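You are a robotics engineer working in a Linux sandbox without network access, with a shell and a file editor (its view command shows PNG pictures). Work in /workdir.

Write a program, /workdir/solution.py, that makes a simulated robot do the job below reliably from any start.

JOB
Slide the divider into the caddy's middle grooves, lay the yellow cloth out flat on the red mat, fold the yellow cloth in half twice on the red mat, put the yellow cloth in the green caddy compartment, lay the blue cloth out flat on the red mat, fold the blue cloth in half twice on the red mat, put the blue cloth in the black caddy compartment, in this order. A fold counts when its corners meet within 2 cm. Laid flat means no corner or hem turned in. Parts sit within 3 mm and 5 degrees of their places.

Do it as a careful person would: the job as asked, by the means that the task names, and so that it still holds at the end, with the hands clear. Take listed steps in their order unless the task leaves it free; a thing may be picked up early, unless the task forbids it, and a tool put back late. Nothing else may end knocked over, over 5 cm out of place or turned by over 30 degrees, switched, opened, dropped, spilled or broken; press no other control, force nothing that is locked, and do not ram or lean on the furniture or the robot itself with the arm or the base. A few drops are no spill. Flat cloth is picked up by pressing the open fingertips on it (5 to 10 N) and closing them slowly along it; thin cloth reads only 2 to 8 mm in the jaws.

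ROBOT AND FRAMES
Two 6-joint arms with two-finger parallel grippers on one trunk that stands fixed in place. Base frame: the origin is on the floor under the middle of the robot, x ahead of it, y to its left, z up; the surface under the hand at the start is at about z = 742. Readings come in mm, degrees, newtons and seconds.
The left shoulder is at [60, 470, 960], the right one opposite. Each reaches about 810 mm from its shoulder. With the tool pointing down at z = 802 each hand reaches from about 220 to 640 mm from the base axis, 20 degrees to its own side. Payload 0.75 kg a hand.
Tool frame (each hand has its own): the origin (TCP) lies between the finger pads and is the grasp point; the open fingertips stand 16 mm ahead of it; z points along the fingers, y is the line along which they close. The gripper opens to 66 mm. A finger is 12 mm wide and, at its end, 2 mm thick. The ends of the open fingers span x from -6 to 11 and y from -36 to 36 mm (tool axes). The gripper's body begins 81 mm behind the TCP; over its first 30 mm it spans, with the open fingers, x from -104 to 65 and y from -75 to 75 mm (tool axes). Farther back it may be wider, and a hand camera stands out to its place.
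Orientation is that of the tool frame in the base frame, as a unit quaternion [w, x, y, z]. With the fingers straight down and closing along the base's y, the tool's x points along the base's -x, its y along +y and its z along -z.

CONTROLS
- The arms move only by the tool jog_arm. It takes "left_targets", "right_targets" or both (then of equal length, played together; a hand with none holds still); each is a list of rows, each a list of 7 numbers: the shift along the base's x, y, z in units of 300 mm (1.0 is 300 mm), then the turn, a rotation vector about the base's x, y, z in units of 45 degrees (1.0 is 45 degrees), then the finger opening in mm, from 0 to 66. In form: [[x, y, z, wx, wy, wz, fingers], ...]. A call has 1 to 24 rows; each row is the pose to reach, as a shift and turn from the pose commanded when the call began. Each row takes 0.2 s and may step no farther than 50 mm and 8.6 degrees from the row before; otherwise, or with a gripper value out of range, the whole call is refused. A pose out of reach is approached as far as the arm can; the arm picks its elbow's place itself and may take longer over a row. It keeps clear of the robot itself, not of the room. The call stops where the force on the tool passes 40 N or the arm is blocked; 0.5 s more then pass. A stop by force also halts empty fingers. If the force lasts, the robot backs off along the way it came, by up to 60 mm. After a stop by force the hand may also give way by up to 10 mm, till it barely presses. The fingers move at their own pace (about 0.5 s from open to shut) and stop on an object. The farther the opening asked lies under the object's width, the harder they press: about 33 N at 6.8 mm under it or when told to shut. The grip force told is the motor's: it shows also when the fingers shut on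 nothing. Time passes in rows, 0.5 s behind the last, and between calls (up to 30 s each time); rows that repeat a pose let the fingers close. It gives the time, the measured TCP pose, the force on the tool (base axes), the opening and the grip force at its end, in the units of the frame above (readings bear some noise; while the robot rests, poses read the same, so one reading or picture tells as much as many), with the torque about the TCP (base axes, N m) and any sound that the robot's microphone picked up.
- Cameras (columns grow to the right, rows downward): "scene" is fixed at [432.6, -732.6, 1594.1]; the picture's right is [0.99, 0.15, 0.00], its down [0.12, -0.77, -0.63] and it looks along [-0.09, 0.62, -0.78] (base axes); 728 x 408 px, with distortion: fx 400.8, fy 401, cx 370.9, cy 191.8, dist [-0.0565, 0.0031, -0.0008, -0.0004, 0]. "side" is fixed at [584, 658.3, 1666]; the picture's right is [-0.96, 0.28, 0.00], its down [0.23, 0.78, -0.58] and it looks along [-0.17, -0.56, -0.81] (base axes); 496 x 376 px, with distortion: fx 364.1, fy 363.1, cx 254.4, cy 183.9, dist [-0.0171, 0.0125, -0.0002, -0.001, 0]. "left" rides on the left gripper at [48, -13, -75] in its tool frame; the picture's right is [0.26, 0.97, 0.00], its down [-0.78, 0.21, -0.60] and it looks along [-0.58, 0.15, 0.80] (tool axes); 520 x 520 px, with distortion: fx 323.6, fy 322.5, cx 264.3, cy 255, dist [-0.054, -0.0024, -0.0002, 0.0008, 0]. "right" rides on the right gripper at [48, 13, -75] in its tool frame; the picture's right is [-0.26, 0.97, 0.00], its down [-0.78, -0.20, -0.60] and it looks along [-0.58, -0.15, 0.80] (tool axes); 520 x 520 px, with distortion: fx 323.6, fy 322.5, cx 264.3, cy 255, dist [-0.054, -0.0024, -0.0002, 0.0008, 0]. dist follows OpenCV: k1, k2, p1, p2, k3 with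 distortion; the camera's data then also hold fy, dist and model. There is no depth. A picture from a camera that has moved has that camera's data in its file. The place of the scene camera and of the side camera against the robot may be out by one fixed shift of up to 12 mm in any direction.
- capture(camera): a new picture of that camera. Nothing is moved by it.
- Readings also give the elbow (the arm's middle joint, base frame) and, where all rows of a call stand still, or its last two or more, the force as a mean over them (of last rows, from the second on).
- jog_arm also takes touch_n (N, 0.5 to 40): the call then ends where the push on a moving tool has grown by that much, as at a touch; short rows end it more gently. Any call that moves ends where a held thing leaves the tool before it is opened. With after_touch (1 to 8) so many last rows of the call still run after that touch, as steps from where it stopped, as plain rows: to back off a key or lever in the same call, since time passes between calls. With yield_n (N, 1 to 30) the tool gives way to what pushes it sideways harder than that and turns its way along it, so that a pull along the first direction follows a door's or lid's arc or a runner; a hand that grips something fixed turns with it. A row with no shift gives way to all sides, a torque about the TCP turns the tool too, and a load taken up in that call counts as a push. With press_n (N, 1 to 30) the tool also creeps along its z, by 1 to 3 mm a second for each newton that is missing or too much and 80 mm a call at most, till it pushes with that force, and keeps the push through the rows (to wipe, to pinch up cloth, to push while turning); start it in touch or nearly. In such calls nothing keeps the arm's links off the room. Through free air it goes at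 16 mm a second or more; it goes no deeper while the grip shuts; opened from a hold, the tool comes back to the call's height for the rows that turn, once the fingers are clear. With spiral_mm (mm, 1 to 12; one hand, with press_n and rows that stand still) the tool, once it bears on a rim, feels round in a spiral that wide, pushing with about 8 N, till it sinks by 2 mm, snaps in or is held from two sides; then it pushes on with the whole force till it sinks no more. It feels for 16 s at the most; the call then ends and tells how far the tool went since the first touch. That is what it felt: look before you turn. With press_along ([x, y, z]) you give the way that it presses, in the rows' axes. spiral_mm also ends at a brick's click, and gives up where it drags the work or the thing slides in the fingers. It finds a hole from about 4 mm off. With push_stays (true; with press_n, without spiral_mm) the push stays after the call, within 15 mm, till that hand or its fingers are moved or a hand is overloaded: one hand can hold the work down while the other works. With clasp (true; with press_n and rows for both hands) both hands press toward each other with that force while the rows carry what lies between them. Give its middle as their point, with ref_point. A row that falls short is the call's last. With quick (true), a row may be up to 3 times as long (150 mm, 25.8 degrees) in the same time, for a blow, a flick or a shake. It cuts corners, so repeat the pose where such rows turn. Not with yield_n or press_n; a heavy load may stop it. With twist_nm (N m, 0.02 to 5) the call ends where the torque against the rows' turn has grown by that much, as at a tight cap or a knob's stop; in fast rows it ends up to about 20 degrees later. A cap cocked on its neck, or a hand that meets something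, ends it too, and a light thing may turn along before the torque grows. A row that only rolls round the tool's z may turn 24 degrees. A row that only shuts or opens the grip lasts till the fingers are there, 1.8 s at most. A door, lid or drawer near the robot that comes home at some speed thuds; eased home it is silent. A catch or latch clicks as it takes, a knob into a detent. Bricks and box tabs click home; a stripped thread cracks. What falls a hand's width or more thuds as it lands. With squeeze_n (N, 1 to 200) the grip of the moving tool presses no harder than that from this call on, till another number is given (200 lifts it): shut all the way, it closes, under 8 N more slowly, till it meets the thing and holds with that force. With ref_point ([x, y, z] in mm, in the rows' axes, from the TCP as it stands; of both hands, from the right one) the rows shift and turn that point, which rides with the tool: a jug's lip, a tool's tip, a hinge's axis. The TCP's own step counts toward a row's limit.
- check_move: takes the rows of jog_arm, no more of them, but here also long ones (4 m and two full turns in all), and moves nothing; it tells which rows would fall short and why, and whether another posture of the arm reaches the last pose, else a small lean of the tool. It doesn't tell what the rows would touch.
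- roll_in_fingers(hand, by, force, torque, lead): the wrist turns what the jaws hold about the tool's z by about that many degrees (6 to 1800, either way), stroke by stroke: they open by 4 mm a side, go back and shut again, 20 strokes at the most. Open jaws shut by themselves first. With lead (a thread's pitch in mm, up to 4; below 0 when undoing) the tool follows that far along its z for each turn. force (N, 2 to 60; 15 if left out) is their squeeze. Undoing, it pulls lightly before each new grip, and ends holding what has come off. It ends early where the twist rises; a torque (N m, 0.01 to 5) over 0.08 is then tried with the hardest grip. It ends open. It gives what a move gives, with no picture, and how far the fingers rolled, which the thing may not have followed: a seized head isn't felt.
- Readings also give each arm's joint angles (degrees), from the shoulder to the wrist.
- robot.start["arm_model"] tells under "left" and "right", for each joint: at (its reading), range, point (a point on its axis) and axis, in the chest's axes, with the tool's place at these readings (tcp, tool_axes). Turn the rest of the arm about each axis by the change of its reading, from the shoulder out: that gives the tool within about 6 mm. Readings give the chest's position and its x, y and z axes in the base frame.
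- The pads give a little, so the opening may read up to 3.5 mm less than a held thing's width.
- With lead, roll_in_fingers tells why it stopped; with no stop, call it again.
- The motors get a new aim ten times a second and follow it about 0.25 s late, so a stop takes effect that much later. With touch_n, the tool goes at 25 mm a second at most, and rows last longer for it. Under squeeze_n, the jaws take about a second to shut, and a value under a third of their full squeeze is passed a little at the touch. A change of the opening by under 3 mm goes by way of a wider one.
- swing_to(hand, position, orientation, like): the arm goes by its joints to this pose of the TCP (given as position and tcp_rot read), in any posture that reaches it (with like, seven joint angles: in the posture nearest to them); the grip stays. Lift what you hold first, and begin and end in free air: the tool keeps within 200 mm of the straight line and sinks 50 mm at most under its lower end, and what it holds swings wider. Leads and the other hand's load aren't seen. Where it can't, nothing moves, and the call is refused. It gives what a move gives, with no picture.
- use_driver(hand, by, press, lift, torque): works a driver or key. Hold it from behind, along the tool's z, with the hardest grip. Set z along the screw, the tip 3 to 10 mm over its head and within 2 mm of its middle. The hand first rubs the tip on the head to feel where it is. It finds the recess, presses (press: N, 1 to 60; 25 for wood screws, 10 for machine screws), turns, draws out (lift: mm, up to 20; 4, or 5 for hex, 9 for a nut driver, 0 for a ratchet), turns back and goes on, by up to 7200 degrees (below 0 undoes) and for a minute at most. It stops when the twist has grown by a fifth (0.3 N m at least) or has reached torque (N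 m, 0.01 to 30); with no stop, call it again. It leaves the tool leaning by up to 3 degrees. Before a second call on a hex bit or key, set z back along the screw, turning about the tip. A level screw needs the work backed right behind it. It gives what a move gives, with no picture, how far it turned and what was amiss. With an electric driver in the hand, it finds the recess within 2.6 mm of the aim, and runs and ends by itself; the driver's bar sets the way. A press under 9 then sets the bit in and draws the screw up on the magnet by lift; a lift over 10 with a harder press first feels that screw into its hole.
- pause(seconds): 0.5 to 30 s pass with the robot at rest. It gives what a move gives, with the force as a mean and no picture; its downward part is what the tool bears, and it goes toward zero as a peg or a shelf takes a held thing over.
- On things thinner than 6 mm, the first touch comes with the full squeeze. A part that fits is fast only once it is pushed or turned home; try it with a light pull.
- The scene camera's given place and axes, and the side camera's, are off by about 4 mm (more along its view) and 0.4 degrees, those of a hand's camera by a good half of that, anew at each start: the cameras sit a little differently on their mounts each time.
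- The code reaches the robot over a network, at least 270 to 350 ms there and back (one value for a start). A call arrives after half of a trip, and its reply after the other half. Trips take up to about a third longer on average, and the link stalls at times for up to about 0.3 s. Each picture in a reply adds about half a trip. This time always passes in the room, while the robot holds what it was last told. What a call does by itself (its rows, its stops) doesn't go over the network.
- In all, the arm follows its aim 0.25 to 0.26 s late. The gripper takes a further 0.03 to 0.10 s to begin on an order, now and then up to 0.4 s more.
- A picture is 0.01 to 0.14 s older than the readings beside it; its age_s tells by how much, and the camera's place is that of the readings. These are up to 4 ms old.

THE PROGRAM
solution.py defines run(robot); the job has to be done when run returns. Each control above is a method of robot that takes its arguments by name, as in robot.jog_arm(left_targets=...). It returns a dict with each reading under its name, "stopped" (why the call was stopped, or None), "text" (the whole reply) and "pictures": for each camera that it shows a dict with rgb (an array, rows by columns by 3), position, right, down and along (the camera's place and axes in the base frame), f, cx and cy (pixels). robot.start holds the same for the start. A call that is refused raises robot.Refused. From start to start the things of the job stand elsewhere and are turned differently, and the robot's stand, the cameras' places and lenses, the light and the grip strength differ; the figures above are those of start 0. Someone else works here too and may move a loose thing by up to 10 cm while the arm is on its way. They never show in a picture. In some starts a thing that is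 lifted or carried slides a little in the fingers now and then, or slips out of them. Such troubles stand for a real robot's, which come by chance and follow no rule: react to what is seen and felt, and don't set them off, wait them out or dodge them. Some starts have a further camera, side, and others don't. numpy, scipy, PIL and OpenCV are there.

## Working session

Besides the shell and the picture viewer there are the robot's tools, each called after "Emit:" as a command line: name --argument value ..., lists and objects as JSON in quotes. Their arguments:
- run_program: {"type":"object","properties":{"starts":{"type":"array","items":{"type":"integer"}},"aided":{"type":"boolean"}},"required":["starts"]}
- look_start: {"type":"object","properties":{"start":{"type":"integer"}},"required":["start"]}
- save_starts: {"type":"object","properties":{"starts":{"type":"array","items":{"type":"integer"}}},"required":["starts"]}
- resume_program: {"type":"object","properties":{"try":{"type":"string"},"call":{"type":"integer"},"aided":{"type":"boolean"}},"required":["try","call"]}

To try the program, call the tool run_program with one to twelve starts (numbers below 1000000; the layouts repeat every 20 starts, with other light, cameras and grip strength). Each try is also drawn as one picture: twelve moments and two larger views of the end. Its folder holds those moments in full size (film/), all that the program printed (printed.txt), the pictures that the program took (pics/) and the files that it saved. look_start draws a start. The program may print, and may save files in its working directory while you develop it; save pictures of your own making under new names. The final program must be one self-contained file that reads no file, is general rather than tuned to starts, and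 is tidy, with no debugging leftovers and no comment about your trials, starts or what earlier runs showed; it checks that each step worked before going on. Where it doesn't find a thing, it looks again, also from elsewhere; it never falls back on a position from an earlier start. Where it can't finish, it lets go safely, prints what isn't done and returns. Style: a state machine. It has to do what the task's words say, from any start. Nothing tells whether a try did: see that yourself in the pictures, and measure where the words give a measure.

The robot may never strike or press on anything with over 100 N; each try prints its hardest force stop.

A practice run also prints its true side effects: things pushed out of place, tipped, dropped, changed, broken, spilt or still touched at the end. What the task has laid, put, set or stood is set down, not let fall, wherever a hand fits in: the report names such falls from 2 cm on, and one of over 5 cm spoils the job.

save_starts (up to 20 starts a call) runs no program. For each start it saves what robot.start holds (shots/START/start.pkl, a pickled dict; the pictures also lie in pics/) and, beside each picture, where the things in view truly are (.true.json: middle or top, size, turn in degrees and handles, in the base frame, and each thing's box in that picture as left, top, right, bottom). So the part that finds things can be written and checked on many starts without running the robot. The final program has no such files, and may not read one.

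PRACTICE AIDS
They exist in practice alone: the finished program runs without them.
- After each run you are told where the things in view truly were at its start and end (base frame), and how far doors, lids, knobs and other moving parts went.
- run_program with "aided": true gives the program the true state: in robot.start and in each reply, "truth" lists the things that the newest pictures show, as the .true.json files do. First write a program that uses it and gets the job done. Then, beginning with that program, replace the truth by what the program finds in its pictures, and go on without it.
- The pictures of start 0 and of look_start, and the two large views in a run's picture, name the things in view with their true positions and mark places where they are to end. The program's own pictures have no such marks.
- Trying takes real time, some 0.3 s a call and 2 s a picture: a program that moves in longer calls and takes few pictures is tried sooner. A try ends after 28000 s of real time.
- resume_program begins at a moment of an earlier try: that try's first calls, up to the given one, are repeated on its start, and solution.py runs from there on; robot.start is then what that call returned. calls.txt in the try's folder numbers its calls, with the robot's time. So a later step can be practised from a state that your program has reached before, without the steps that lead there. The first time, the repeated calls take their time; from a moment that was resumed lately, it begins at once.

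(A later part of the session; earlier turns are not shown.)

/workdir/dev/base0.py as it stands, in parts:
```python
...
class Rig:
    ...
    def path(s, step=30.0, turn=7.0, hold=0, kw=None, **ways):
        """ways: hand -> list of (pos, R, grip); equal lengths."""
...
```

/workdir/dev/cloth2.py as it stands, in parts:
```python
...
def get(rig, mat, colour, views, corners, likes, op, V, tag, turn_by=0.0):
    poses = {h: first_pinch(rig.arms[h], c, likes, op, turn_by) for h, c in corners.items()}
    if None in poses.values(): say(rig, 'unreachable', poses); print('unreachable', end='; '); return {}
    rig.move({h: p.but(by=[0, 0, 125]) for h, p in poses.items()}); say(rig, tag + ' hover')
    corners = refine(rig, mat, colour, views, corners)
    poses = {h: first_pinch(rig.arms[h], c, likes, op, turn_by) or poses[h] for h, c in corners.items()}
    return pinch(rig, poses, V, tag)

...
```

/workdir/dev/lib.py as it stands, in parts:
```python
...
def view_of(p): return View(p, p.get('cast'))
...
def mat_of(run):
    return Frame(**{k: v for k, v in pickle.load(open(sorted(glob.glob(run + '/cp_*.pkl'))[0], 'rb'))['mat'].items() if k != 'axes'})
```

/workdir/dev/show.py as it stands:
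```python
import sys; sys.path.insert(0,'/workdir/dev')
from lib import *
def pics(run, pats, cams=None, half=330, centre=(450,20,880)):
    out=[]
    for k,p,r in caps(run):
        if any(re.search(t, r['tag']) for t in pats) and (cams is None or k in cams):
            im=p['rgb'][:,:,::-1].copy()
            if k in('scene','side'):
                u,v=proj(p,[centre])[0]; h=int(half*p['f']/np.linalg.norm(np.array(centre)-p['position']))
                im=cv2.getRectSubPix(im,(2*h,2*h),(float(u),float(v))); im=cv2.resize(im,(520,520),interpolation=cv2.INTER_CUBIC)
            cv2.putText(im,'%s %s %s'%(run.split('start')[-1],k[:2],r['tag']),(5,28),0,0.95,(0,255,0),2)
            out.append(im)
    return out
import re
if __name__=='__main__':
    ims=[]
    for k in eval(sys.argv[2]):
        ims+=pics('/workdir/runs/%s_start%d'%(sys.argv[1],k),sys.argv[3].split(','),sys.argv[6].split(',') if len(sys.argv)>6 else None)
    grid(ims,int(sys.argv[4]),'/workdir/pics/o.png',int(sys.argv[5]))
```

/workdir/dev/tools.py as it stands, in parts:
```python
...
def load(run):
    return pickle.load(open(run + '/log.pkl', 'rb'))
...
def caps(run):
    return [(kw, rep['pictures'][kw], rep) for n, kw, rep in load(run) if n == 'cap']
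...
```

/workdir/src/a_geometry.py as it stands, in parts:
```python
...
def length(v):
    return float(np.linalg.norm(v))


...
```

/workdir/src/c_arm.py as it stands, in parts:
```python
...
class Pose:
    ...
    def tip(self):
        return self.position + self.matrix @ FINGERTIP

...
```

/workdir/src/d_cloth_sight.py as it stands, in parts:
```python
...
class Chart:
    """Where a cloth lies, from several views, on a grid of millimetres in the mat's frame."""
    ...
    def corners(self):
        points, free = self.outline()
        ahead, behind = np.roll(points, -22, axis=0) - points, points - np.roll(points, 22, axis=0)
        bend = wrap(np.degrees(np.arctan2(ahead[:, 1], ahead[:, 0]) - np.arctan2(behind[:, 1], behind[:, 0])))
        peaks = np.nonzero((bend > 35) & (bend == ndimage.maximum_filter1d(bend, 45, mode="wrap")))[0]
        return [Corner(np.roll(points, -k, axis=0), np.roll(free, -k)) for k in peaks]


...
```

View /workdir/pics/o.png

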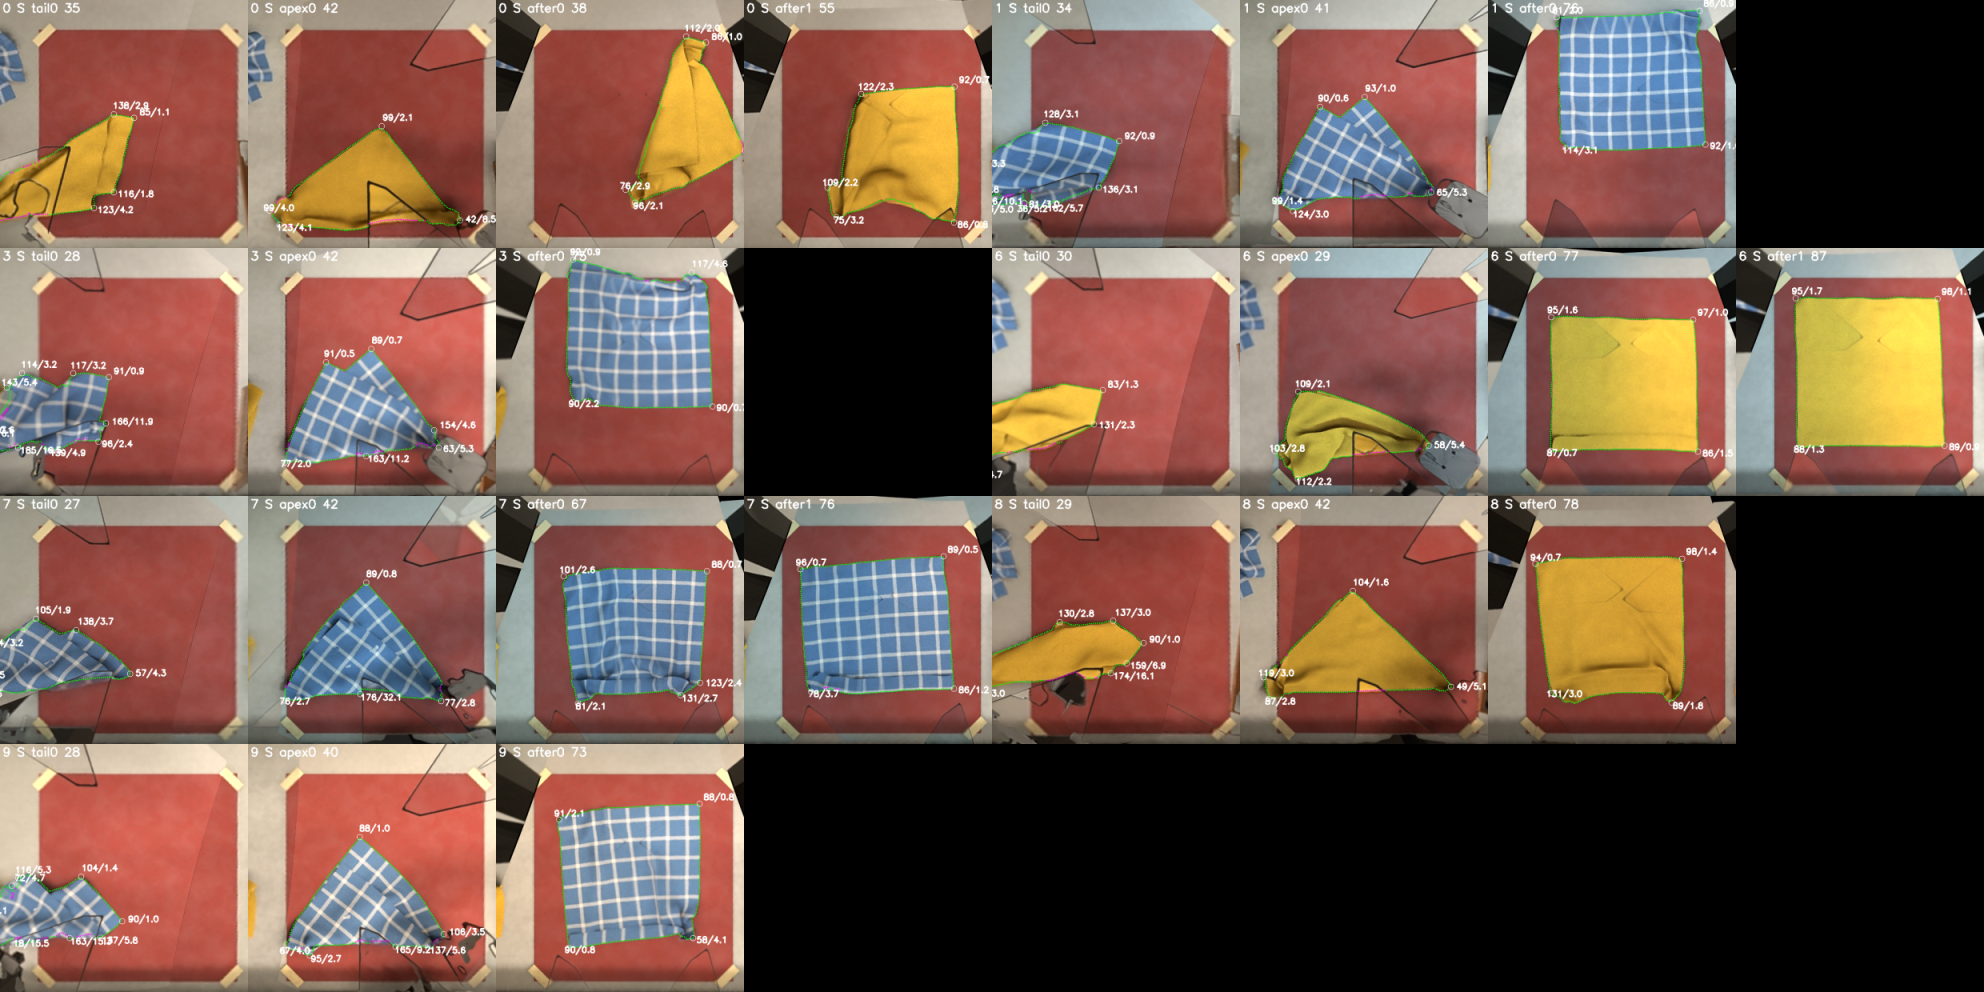

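```bash
cd /workdir
grep -E " P | L3" runs/008_start6/trace.txt | cut -c1-250; tail -5 runs/008_start6/calls.txt | cut -c1-150; python3 - <<'E'
import sys; sys.path.insert(0,'/workdir/dev')
from lib import *
for k,col in ((6,'yellow'),(7,'blue')):
  run='/workdir/runs/008_start%d'%k
  for tag in ('S after0','S after1'):
    ch=Chart(mat_of(run),col,[view_of(p) for _,p,r in caps(run) if r['tag']==tag])
    cs=ch.corners(); print(k,tag,[c.tip.round(0) for c in cs],[round(length(a.tip-b.tip)) for a,b in zip(cs,cs[1:]+cs[:1])])
print([ (t['name'],t.get('size'),t.get('corners')) for t in load('/workdir/runs/008_start6')[-1][2]['truth'] if 'cloth' in t['name']])
E
python3 dev/show.py 008 "[6,7]" "^P down,L3 left,^D down" 8 240
```

```text
#88 P hover t=161.4 real=682  | l tip[295.7 133.2 874.3] yaw-91 lean[0.8 0.5] F[0.2 0.3 1.6] o40.7 g0 | r tip[ 297.1 -142.8  874.5] yaw93 lean[ 0.9 -0.4] F[0.7 0.7 2.9] o39.5 g0
#92 P down t=166.2 real=690  | l tip[293.7 129.6 743.7] yaw-92 lean[ 0.2 -0.2] F[0.7 0.  5.1] o40.7 g0 | r tip[ 290.3 -141.3  742.7] yaw93 lean[ 0.1 -0.3] F[ 0.5 -1.3  1.8] o39.5 g0 [295.6 129.  743. ] [ 292.4 -140.8  743. ]
#95 P closed t=174.6 real=721  | l tip[290.9 128.2 743.8] yaw-92 lean[ 0.  -0.3] F[-3.5  1.6  9.1] o2.2 g5 | r tip[ 285.6 -137.8  742. ] yaw94 lean[-0.3  0.1] F[-1.7 -0.5 10. ] o3.9 g8
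#96 P tightened t=177.1 real=728  | l tip[290.  128.6 744.2] yaw-92 lean[-0.2 -0.2] F[-2.   1.8  0.4] o1.2 g33 | r tip[ 286.1 -137.7  742.3] yaw94 lean[-0.2 -0. ] F[-4.9 -3.4  8.8] o1.3 g33
#97 L3 hanging t=181.4 real=745  | l tip[ 644.3  123.8 1027.3] yaw-93 lean[ 32.9 -19.3] F[-2.4  1.   1.2] o1.2 g33 | r tip[ 645.9 -132.1 1019.8] yaw95 lean[31.7 19.7] F[-3.4 -0.8  0.9] o1.3 g33 None
#100 L3 laid t=187.3 real=765  | l tip[288.6 132.8 755. ] yaw-91 lean[0.2 0.7] F[ 4.3 -5.1 -4. ] o1.2 g33 | r tip[ 290.1 -138.   753.1] yaw96 lean[ 0.5 -0.9] F[ 4.7  5.1 -4.1] o1.6 g32 None
#101 L3 left t=189.4 real=770  | l tip[287.  136.2 811.6] yaw-91 lean[-0.1  1.2] F[-0.4  1.  -3.6] o53.6 g0 | r tip[ 287.4 -140.5  811. ] yaw95 lean[-0.1 -1.3] F[-0.4 -0.5 -3. ] o54.3 g0
102 189.8 s capture
103 190.4 s capture
104 192.7 s jog_arm
105 193.0 s capture
106 193.7 s capture
6 S after0 [array([ 264., -155.]), array([ 530., -146.]), array([535., 141.]), array([265., 142.])] [266, 286, 271, 297]
6 S after1 [array([ 276., -153.]), array([ 572., -138.]), array([573., 147.]), array([272., 144.])] [297, 286, 301, 297]
7 S after0 [array([262., -91.]), array([ 287., -130.]), array([ 512., -144.]), array([502., 144.]), array([245., 116.])] [46, 226, 289, 258, 208]
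7 S after1 [array([ 274., -142.]), array([ 541., -121.]), array([516., 168.]), array([269., 146.])] [268, 290, 248, 288]
[('yellow cloth', None, [[566.0, -128.0, 743.0], [565.0, 153.0, 743.0], [270.0, 153.0, 743.0], [271.0, -142.0, 746.0]]), ('blue cloth', None, [[602.0, 263.0, 761.0], [602.0, 416.0, 741.0], [454.0, 378.0, 743.0], [505.0, 228.0, 741.0]])]
```

View /workdir/pics/o.png

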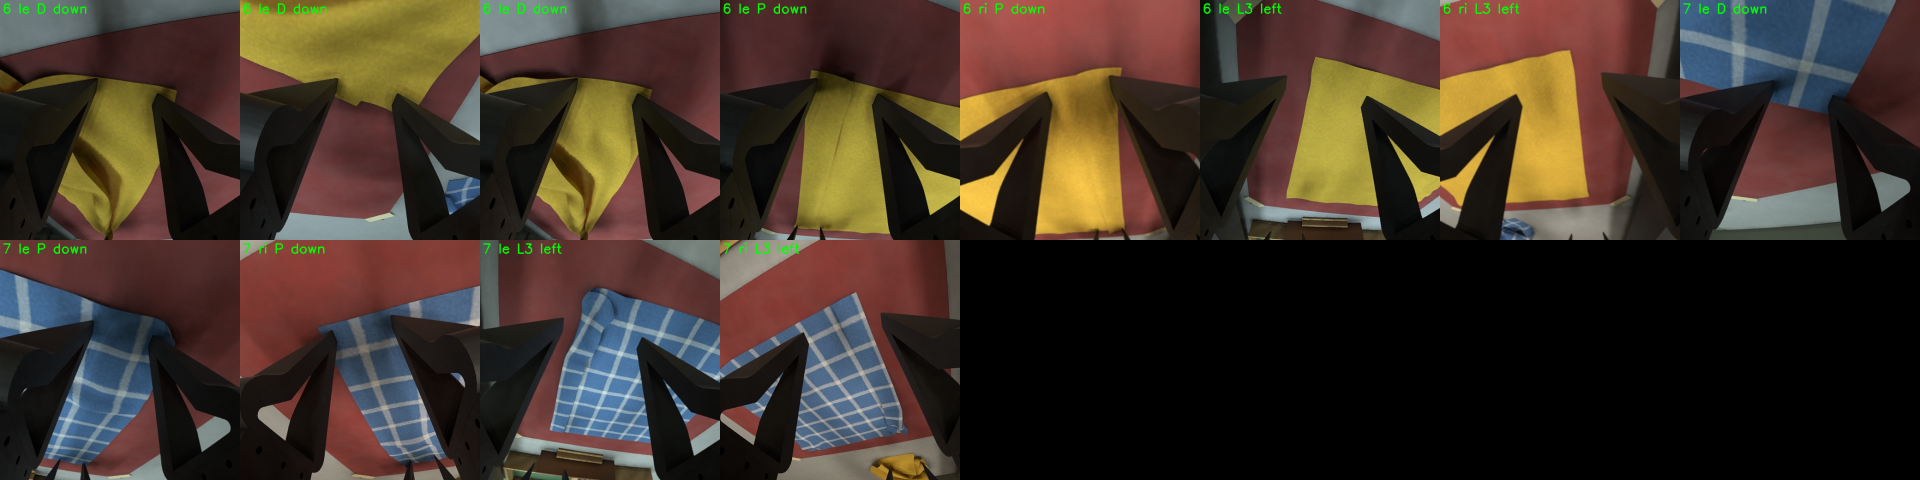

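```bash
cd /workdir; ls; ls src dev runs | head -100; wc -l src/* dev/*.py
```

```text
__pycache__
dev
pics
runs
shots
solution.py
src
start0
dev:
an1.py
an2.py
an3.py
an4.py
an5.py
base0.py
build.sh
cal.pkl
charts.py
cloth1.py
cloth2.py
common.py
e1.py
e2.py
e3.py
e4.py
e5.py
e6.py
e7.py
fake.py
finger_left.npy
finger_right.npy
hook.py
lib.py
show.py
tools.py

runs:
002_start0
003_start0
004_start0
004_start11
004_start19
004_start4
005_start0
005_start1
005_start11
005_start13
005_start2
005_start3
005_start4
005_start5
005_start6
005_start7
005_start8
005_start9
006_start0
006_start1
006_start10
006_start11
006_start2
006_start3
006_start4
006_start5
006_start6
006_start7
006_start8
006_start9
007_start0
007_start1
007_start10
007_start11
007_start2
007_start3
007_start4
007_start5
007_start6
007_start7
007_start8
007_start9
008_start0
008_start1
008_start10
008_start11
008_start2
008_start3
008_start4
008_start5
008_start6
008_start7
008_start8
008_start9

src:
a_geometry.py
b_view.py
c_arm.py
d_cloth_sight.py
   82 src/a_geometry.py
  200 src/b_view.py
  256 src/c_arm.py
  108 src/d_cloth_sight.py
   19 dev/an1.py
   35 dev/an2.py
   32 dev/an3.py
   18 dev/an4.py
   25 dev/an5.py
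   84 dev/base0.py
   17 dev/charts.py
   99 dev/cloth1.py
  113 dev/cloth2.py
   32 dev/common.py
   18 dev/e1.py
   24 dev/e2.py
   24 dev/e3.py
   25 dev/e4.py
   33 dev/e5.py
   55 dev/e6.py
   60 dev/e7.py
   37 dev/fake.py
   53 dev/hook.py
   34 dev/lib.py
   19 dev/show.py
   54 dev/tools.py
 1556 total
```

```bash
cd /workdir; cat src/a_geometry.py src/b_view.py
```

```text
import math
import re

import cv2
import numpy as np
from scipy import ndimage, optimize
from scipy.spatial.transform import Rotation

HANDS = ("left", "right")
SIDE = {"left": 1.0, "right": -1.0}
UP = np.array([0.0, 0.0, 1.0])

TABLE_Z = 740.0
MAT_Z = 742.0
MAT_HALF = np.array([210.0, 200.0])
FINGERTIP = np.array([2.5, 0.0, 16.0])
OPEN = 66.0


# ---------------------------------------------------------------- geometry

def unit(v):
    v = np.asarray(v, float)
    return v / (np.linalg.norm(v) + 1e-12)


def length(v):
    return float(np.linalg.norm(v))


def wrap(degrees, period=360.0):
    return (degrees + period / 2) % period - period / 2


def heading(v):
    return math.degrees(math.atan2(v[1], v[0]))


def toward(degrees):
    return np.array([math.cos(math.radians(degrees)), math.sin(math.radians(degrees))])


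def left_of(v):
    return np.array([-v[1], v[0]])


def at(xy, z):
    return np.array([xy[0], xy[1], z], float)


def turn(vector):
    """Rotation matrix of a rotation vector in degrees."""
    return cv2.Rodrigues(np.radians(np.asarray(vector, float)))[0]


def turn_vector(matrix):
    return np.degrees(cv2.Rodrigues(np.ascontiguousarray(matrix))[0].ravel())


def tool(yaw=0.0, lean=0.0, lean_to=None):
    """Fingers down, the camera looking toward yaw, the fingertips leaning toward lean_to."""
    way = toward(yaw if lean_to is None else lean_to)
    return turn([lean * way[1], -lean * way[0], 0]) @ turn([0, 0, yaw]) @ np.diag([-1.0, 1.0, -1.0])


class Frame:
    """A place and a heading on the table."""

    def __init__(self, origin, yaw):
        self.origin = np.array(origin[:2], float)
        self.yaw = float(yaw)
        self.axes = np.array([toward(yaw), toward(yaw + 90)])

    def world(self, local):
        return self.origin + np.asarray(local, float) @ self.axes

    def local(self, world):
        return (np.asarray(world, float)[..., :2] - self.origin) @ self.axes.T

    def points(self, local):
        local = np.atleast_2d(np.asarray(local, float))
        return np.c_[self.world(local[:, :2]), local[:, 2]]


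# ---------------------------------------------------------------- pictures

def disc(radius):
    return cv2.getStructuringElement(cv2.MORPH_ELLIPSE, (2 * radius + 1, 2 * radius + 1))


def morph(mask, operation, radius):
    return cv2.morphologyEx(mask.astype(np.uint8), operation, disc(radius)) > 0


def largest_part(mask):
    labels, count = ndimage.label(mask)
    return labels == 1 + np.bincount(labels.ravel())[1:].argmax() if count else mask


class Colours:
    """Log ratios of red and of blue to green, and the brightness."""

    def __init__(self, red, blue, bright):
        self.red, self.blue, self.bright = red, blue, bright

    def is_mat(self):
        return (self.red > 0.42) & (self.blue > -0.26) & (self.blue < 0.2) & (self.bright > 38)

    def is_table(self):
        return (np.abs(self.red) < 0.16) & (np.abs(self.blue) < 0.14) & (self.bright > 72)

    def is_yellow(self):
        return (self.blue < -0.8) & (self.red < 0.55) & (self.red > 0.05) & (self.bright > 35)

    def is_blue(self):
        return (self.blue > 0.13) & (self.red < -0.08) & (self.bright > 34)


class View(Colours):
    """A picture, its camera's pose, and its colours freed of the camera's cast."""

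    MAT_TINT = np.array([0.70, -0.04])

    def __init__(self, picture, cast=None):
        self.rgb = np.asarray(picture["rgb"]).astype(np.float32)
        self.height, self.width = self.rgb.shape[:2]
        self.position = np.array(picture["position"], float)
        axes = np.array([picture["right"], picture["down"], picture["along"]], float)
        self.axes = Rotation.from_matrix(axes).as_matrix()
        self.focal = np.array([picture["f"], picture.get("fy", picture["f"])], float)
        self.centre = np.array([picture["cx"], picture["cy"]], float)
        self.dist = np.array(picture.get("dist", np.zeros(5)), float)
        smooth = cv2.GaussianBlur(self.rgb, (0, 0), 0.8) + 2.0
        tint = np.log(smooth[..., [0, 2]] / smooth[..., [1]])
        mat = (tint[..., 0] > 0.48) & (np.abs(tint[..., 1] + 0.12) < 0.22) & (smooth[..., 0] > 60)
        if mat.sum() > 3000:
            cast = np.median(tint[mat], axis=0) - self.MAT_TINT
        self.cast = np.array([0.03, -0.08]) if cast is None else cast
        super().__init__(tint[..., 0] - self.cast[0], tint[..., 1] - self.cast[1], smooth.max(axis=2))

    def project(self, points):
        local = (np.atleast_2d(points) - self.position) @ self.axes.T
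        depth = np.maximum(local[:, 2], 1.0)
        x, y = local[:, 0] / depth, local[:, 1] / depth
        k1, k2, p1, p2, k3 = self.dist
        r2 = np.minimum(x * x + y * y, 3.0)
        radial = 1 + r2 * (k1 + r2 * (k2 + r2 * k3))
        u = x * radial + 2 * p1 * x * y + p2 * (r2 + 2 * x * x)
        v = y * radial + p1 * (r2 + 2 * y * y) + 2 * p2 * x * y
        pixels = np.c_[u, v] * self.focal + self.centre
        pixels[(local[:, 2] < 1.0) | (r2 >= 3.0)] = -1e4
        return pixels

    def local_rays(self, pixels):
        matrix = np.array([[self.focal[0], 0, self.centre[0]], [0, self.focal[1], self.centre[1]], [0, 0, 1]])
        flat = cv2.undistortPoints(np.asarray(pixels, float).reshape(-1, 1, 2), matrix, self.dist).reshape(-1, 2)
        return np.c_[flat, np.ones(len(flat))]

    def on_plane(self, pixels, z):
        rays = self.local_rays(pixels) @ self.axes
        reach = (z - self.position[2]) / np.minimum(rays[:, 2], -1e-3)
        return self.position[:2] + rays[:, :2] * reach[:, None]

    def inside(self, pixels, margin=0):
        return ((pixels >= margin) & (pixels <= [self.width - 1 - margin, self.height - 1 - margin])).all(axis=-1)

    def sample(self, image, pixels):
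        pixels = np.asarray(pixels, float)
        return ndimage.map_coordinates(image, [pixels[..., 1], pixels[..., 0]], order=1, mode="nearest")

    def correct(self, shift, turned, pivot):
        """Move the camera with a rigid motion about a pivot."""
        self.position = pivot + shift + turned @ (self.position - pivot)
        self.axes = self.axes @ turned.T

    def colours_at(self, points):
        """The colours seen at a grid of points, black where they lie outside the picture."""
        pixels = self.project(points.reshape(-1, 3)).astype(np.float32).reshape(*points.shape[:2], 2)
        return Colours(*(cv2.remap(layer.astype(np.float32), pixels, None, cv2.INTER_LINEAR)
                         for layer in (self.red, self.blue, self.bright * self.lit)))

    @property
    def lit(self):
        return np.pad(np.ones((self.height - 6, self.width - 6), np.float32), 3)

    def sharpness_at(self, points):
        """Pixels to the square millimetre of a level surface."""
        way = points - self.position
        distance = np.linalg.norm(way, axis=-1)
        return (self.focal[0] / distance) ** 2 * np.abs(way[..., 2]) / distance


def mat_border(view):
    """Pixels, to a fraction, where the mat ends and the bare table begins."""
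    mask = cv2.morphologyEx(view.is_mat().astype(np.uint8), cv2.MORPH_OPEN, np.ones((3, 3), np.uint8))
    outlines, _ = cv2.findContours(mask, cv2.RETR_LIST, cv2.CHAIN_APPROX_NONE)
    outlines = [o[::2, 0] for o in outlines if len(o) > 40]
    if not outlines:
        return np.zeros((0, 2))
    pixels = np.vstack(outlines).astype(float)
    pixels = pixels[view.inside(pixels, 7)]
    soft = cv2.GaussianBlur(mask.astype(np.float32), (0, 0), 2.5)
    outward = -np.c_[view.sample(cv2.Sobel(soft, cv2.CV_32F, 1, 0), pixels),
                     view.sample(cv2.Sobel(soft, cv2.CV_32F, 0, 1), pixels)]
    outward /= np.linalg.norm(outward, axis=1, keepdims=True) + 1e-9
    table = view.is_table().astype(np.float32)
    keep = (view.sample(table, pixels + 4 * outward) > 0.9) & (view.sample(table, pixels + 6 * outward) > 0.9)
    pixels, outward = pixels[keep], outward[keep]
    steps = np.arange(-3.5, 4.6, 0.5)
    green = view.sample(view.rgb[..., 1], pixels[:, None] + steps[None, :, None] * outward[:, None])
    inner, outer = green[:, :2].mean(axis=1, keepdims=True), green[:, -2:].mean(axis=1, keepdims=True)
    share = np.clip((green - inner) / np.maximum(outer - inner, 10), 0, 1)
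    offset = steps[-1] + 0.25 - 0.5 * share.sum(axis=1)
    return pixels + offset[:, None] * outward


def mat_misfit(mat, position, rays):
    """Angles in degrees by which rays miss the nearest edge of the mat, and the edges' numbers."""
    camera = mat.local(position)
    misses, gaps = [], []
    for axis, sign in ((0, 1), (0, -1), (1, 1), (1, -1)):
        z = TABLE_Z if sign * camera[axis] > MAT_HALF[axis] else MAT_Z
        point = at(mat.origin + sign * MAT_HALF[axis] * mat.axes[axis], z)
        normal = unit(np.cross(at(mat.axes[1 - axis], 0), point - position))
        spot = mat.local(position + rays * ((z - position[2]) / np.minimum(rays[:, 2], -1e-3))[:, None])
        misses.append(np.degrees(rays @ normal))
        gaps.append(np.hypot(spot[:, axis] - sign * MAT_HALF[axis],
                             np.maximum(np.abs(spot[:, 1 - axis]) - MAT_HALF[1 - axis], 0)))
    edge = np.argmin(gaps, axis=0)
    return np.array(misses)[edge, np.arange(len(rays))], edge


def fit_to_mat(view, mat, pivot, shift_sd, turn_sd):
    """The rigid motion that lays a camera's sight of the mat's edges onto the mat, with its covariance."""
    pixels = mat_border(view)
    if len(pixels) < 25:
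        return None
    rays = view.local_rays(pixels) @ view.axes
    rays /= np.linalg.norm(rays, axis=1, keepdims=True)
    prior = 1 / np.r_[np.broadcast_to(shift_sd, 3), np.broadcast_to(turn_sd, 3)]

    def misses(x):
        turned = turn(x[3:])
        return mat_misfit(mat, pivot + x[:3] + turned @ (view.position - pivot), rays @ turned.T)[0]

    x = np.zeros(6)
    for scale in (4.0, 2.0, 1.0, 0.5, 0.25, 0.15, 0.15):
        miss = misses(x)
        weight = 1 / (1 + (miss / scale) ** 2) / max(scale, 0.3)
        slope = np.column_stack([(misses(x + 1e-3 * step) - miss) / 1e-3 for step in np.eye(6)])
        slope[np.abs(slope).max(axis=1) > 5] = 0
        slope *= weight[:, None]
        information = slope.T @ slope + np.diag(prior ** 2)
        x -= np.linalg.solve(information, slope.T @ (miss * weight) + prior ** 2 * x)
    if np.mean(np.abs(misses(x)) < 0.3) < 0.5:
        return None
    return x, np.linalg.inv(information)


def find_mat(view):
    """The mat's middle and heading from a fixed camera's picture, or None."""
    labels, count = ndimage.label(ndimage.binary_opening(view.is_mat(), iterations=2))
    rows, columns = np.nonzero(labels)
    if len(rows) < 500:
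        return None
    spots = view.on_plane(np.c_[columns, rows], MAT_Z)
    within_reach = (np.abs(spots - [450, 0]) < [400, 450]).all(axis=1)
    if within_reach.sum() < 500:
        return None
    largest = np.bincount(labels[rows, columns][within_reach]).argmax()
    spots = spots[labels[rows, columns] == largest]
    rays = view.local_rays(mat_border(view)) @ view.axes
    rays /= np.linalg.norm(rays, axis=1, keepdims=True)
    box = cv2.minAreaRect(spots.astype(np.float32))
    x = np.array([*box[0], wrap(box[2], 90)])
    for scale in (1.5, 0.4):
        x = optimize.least_squares(lambda x: mat_misfit(Frame(x[:2], x[2]), view.position, rays)[0], x,
                                   loss="cauchy", f_scale=scale, x_scale=[3, 3, 1]).x
    mat = Frame(x[:2], x[2])
    miss, edge = mat_misfit(mat, view.position, rays)
    seen = np.bincount(edge[np.abs(miss) < 0.4], minlength=4) >= 8
    return mat if seen.sum() >= 3 else None
```

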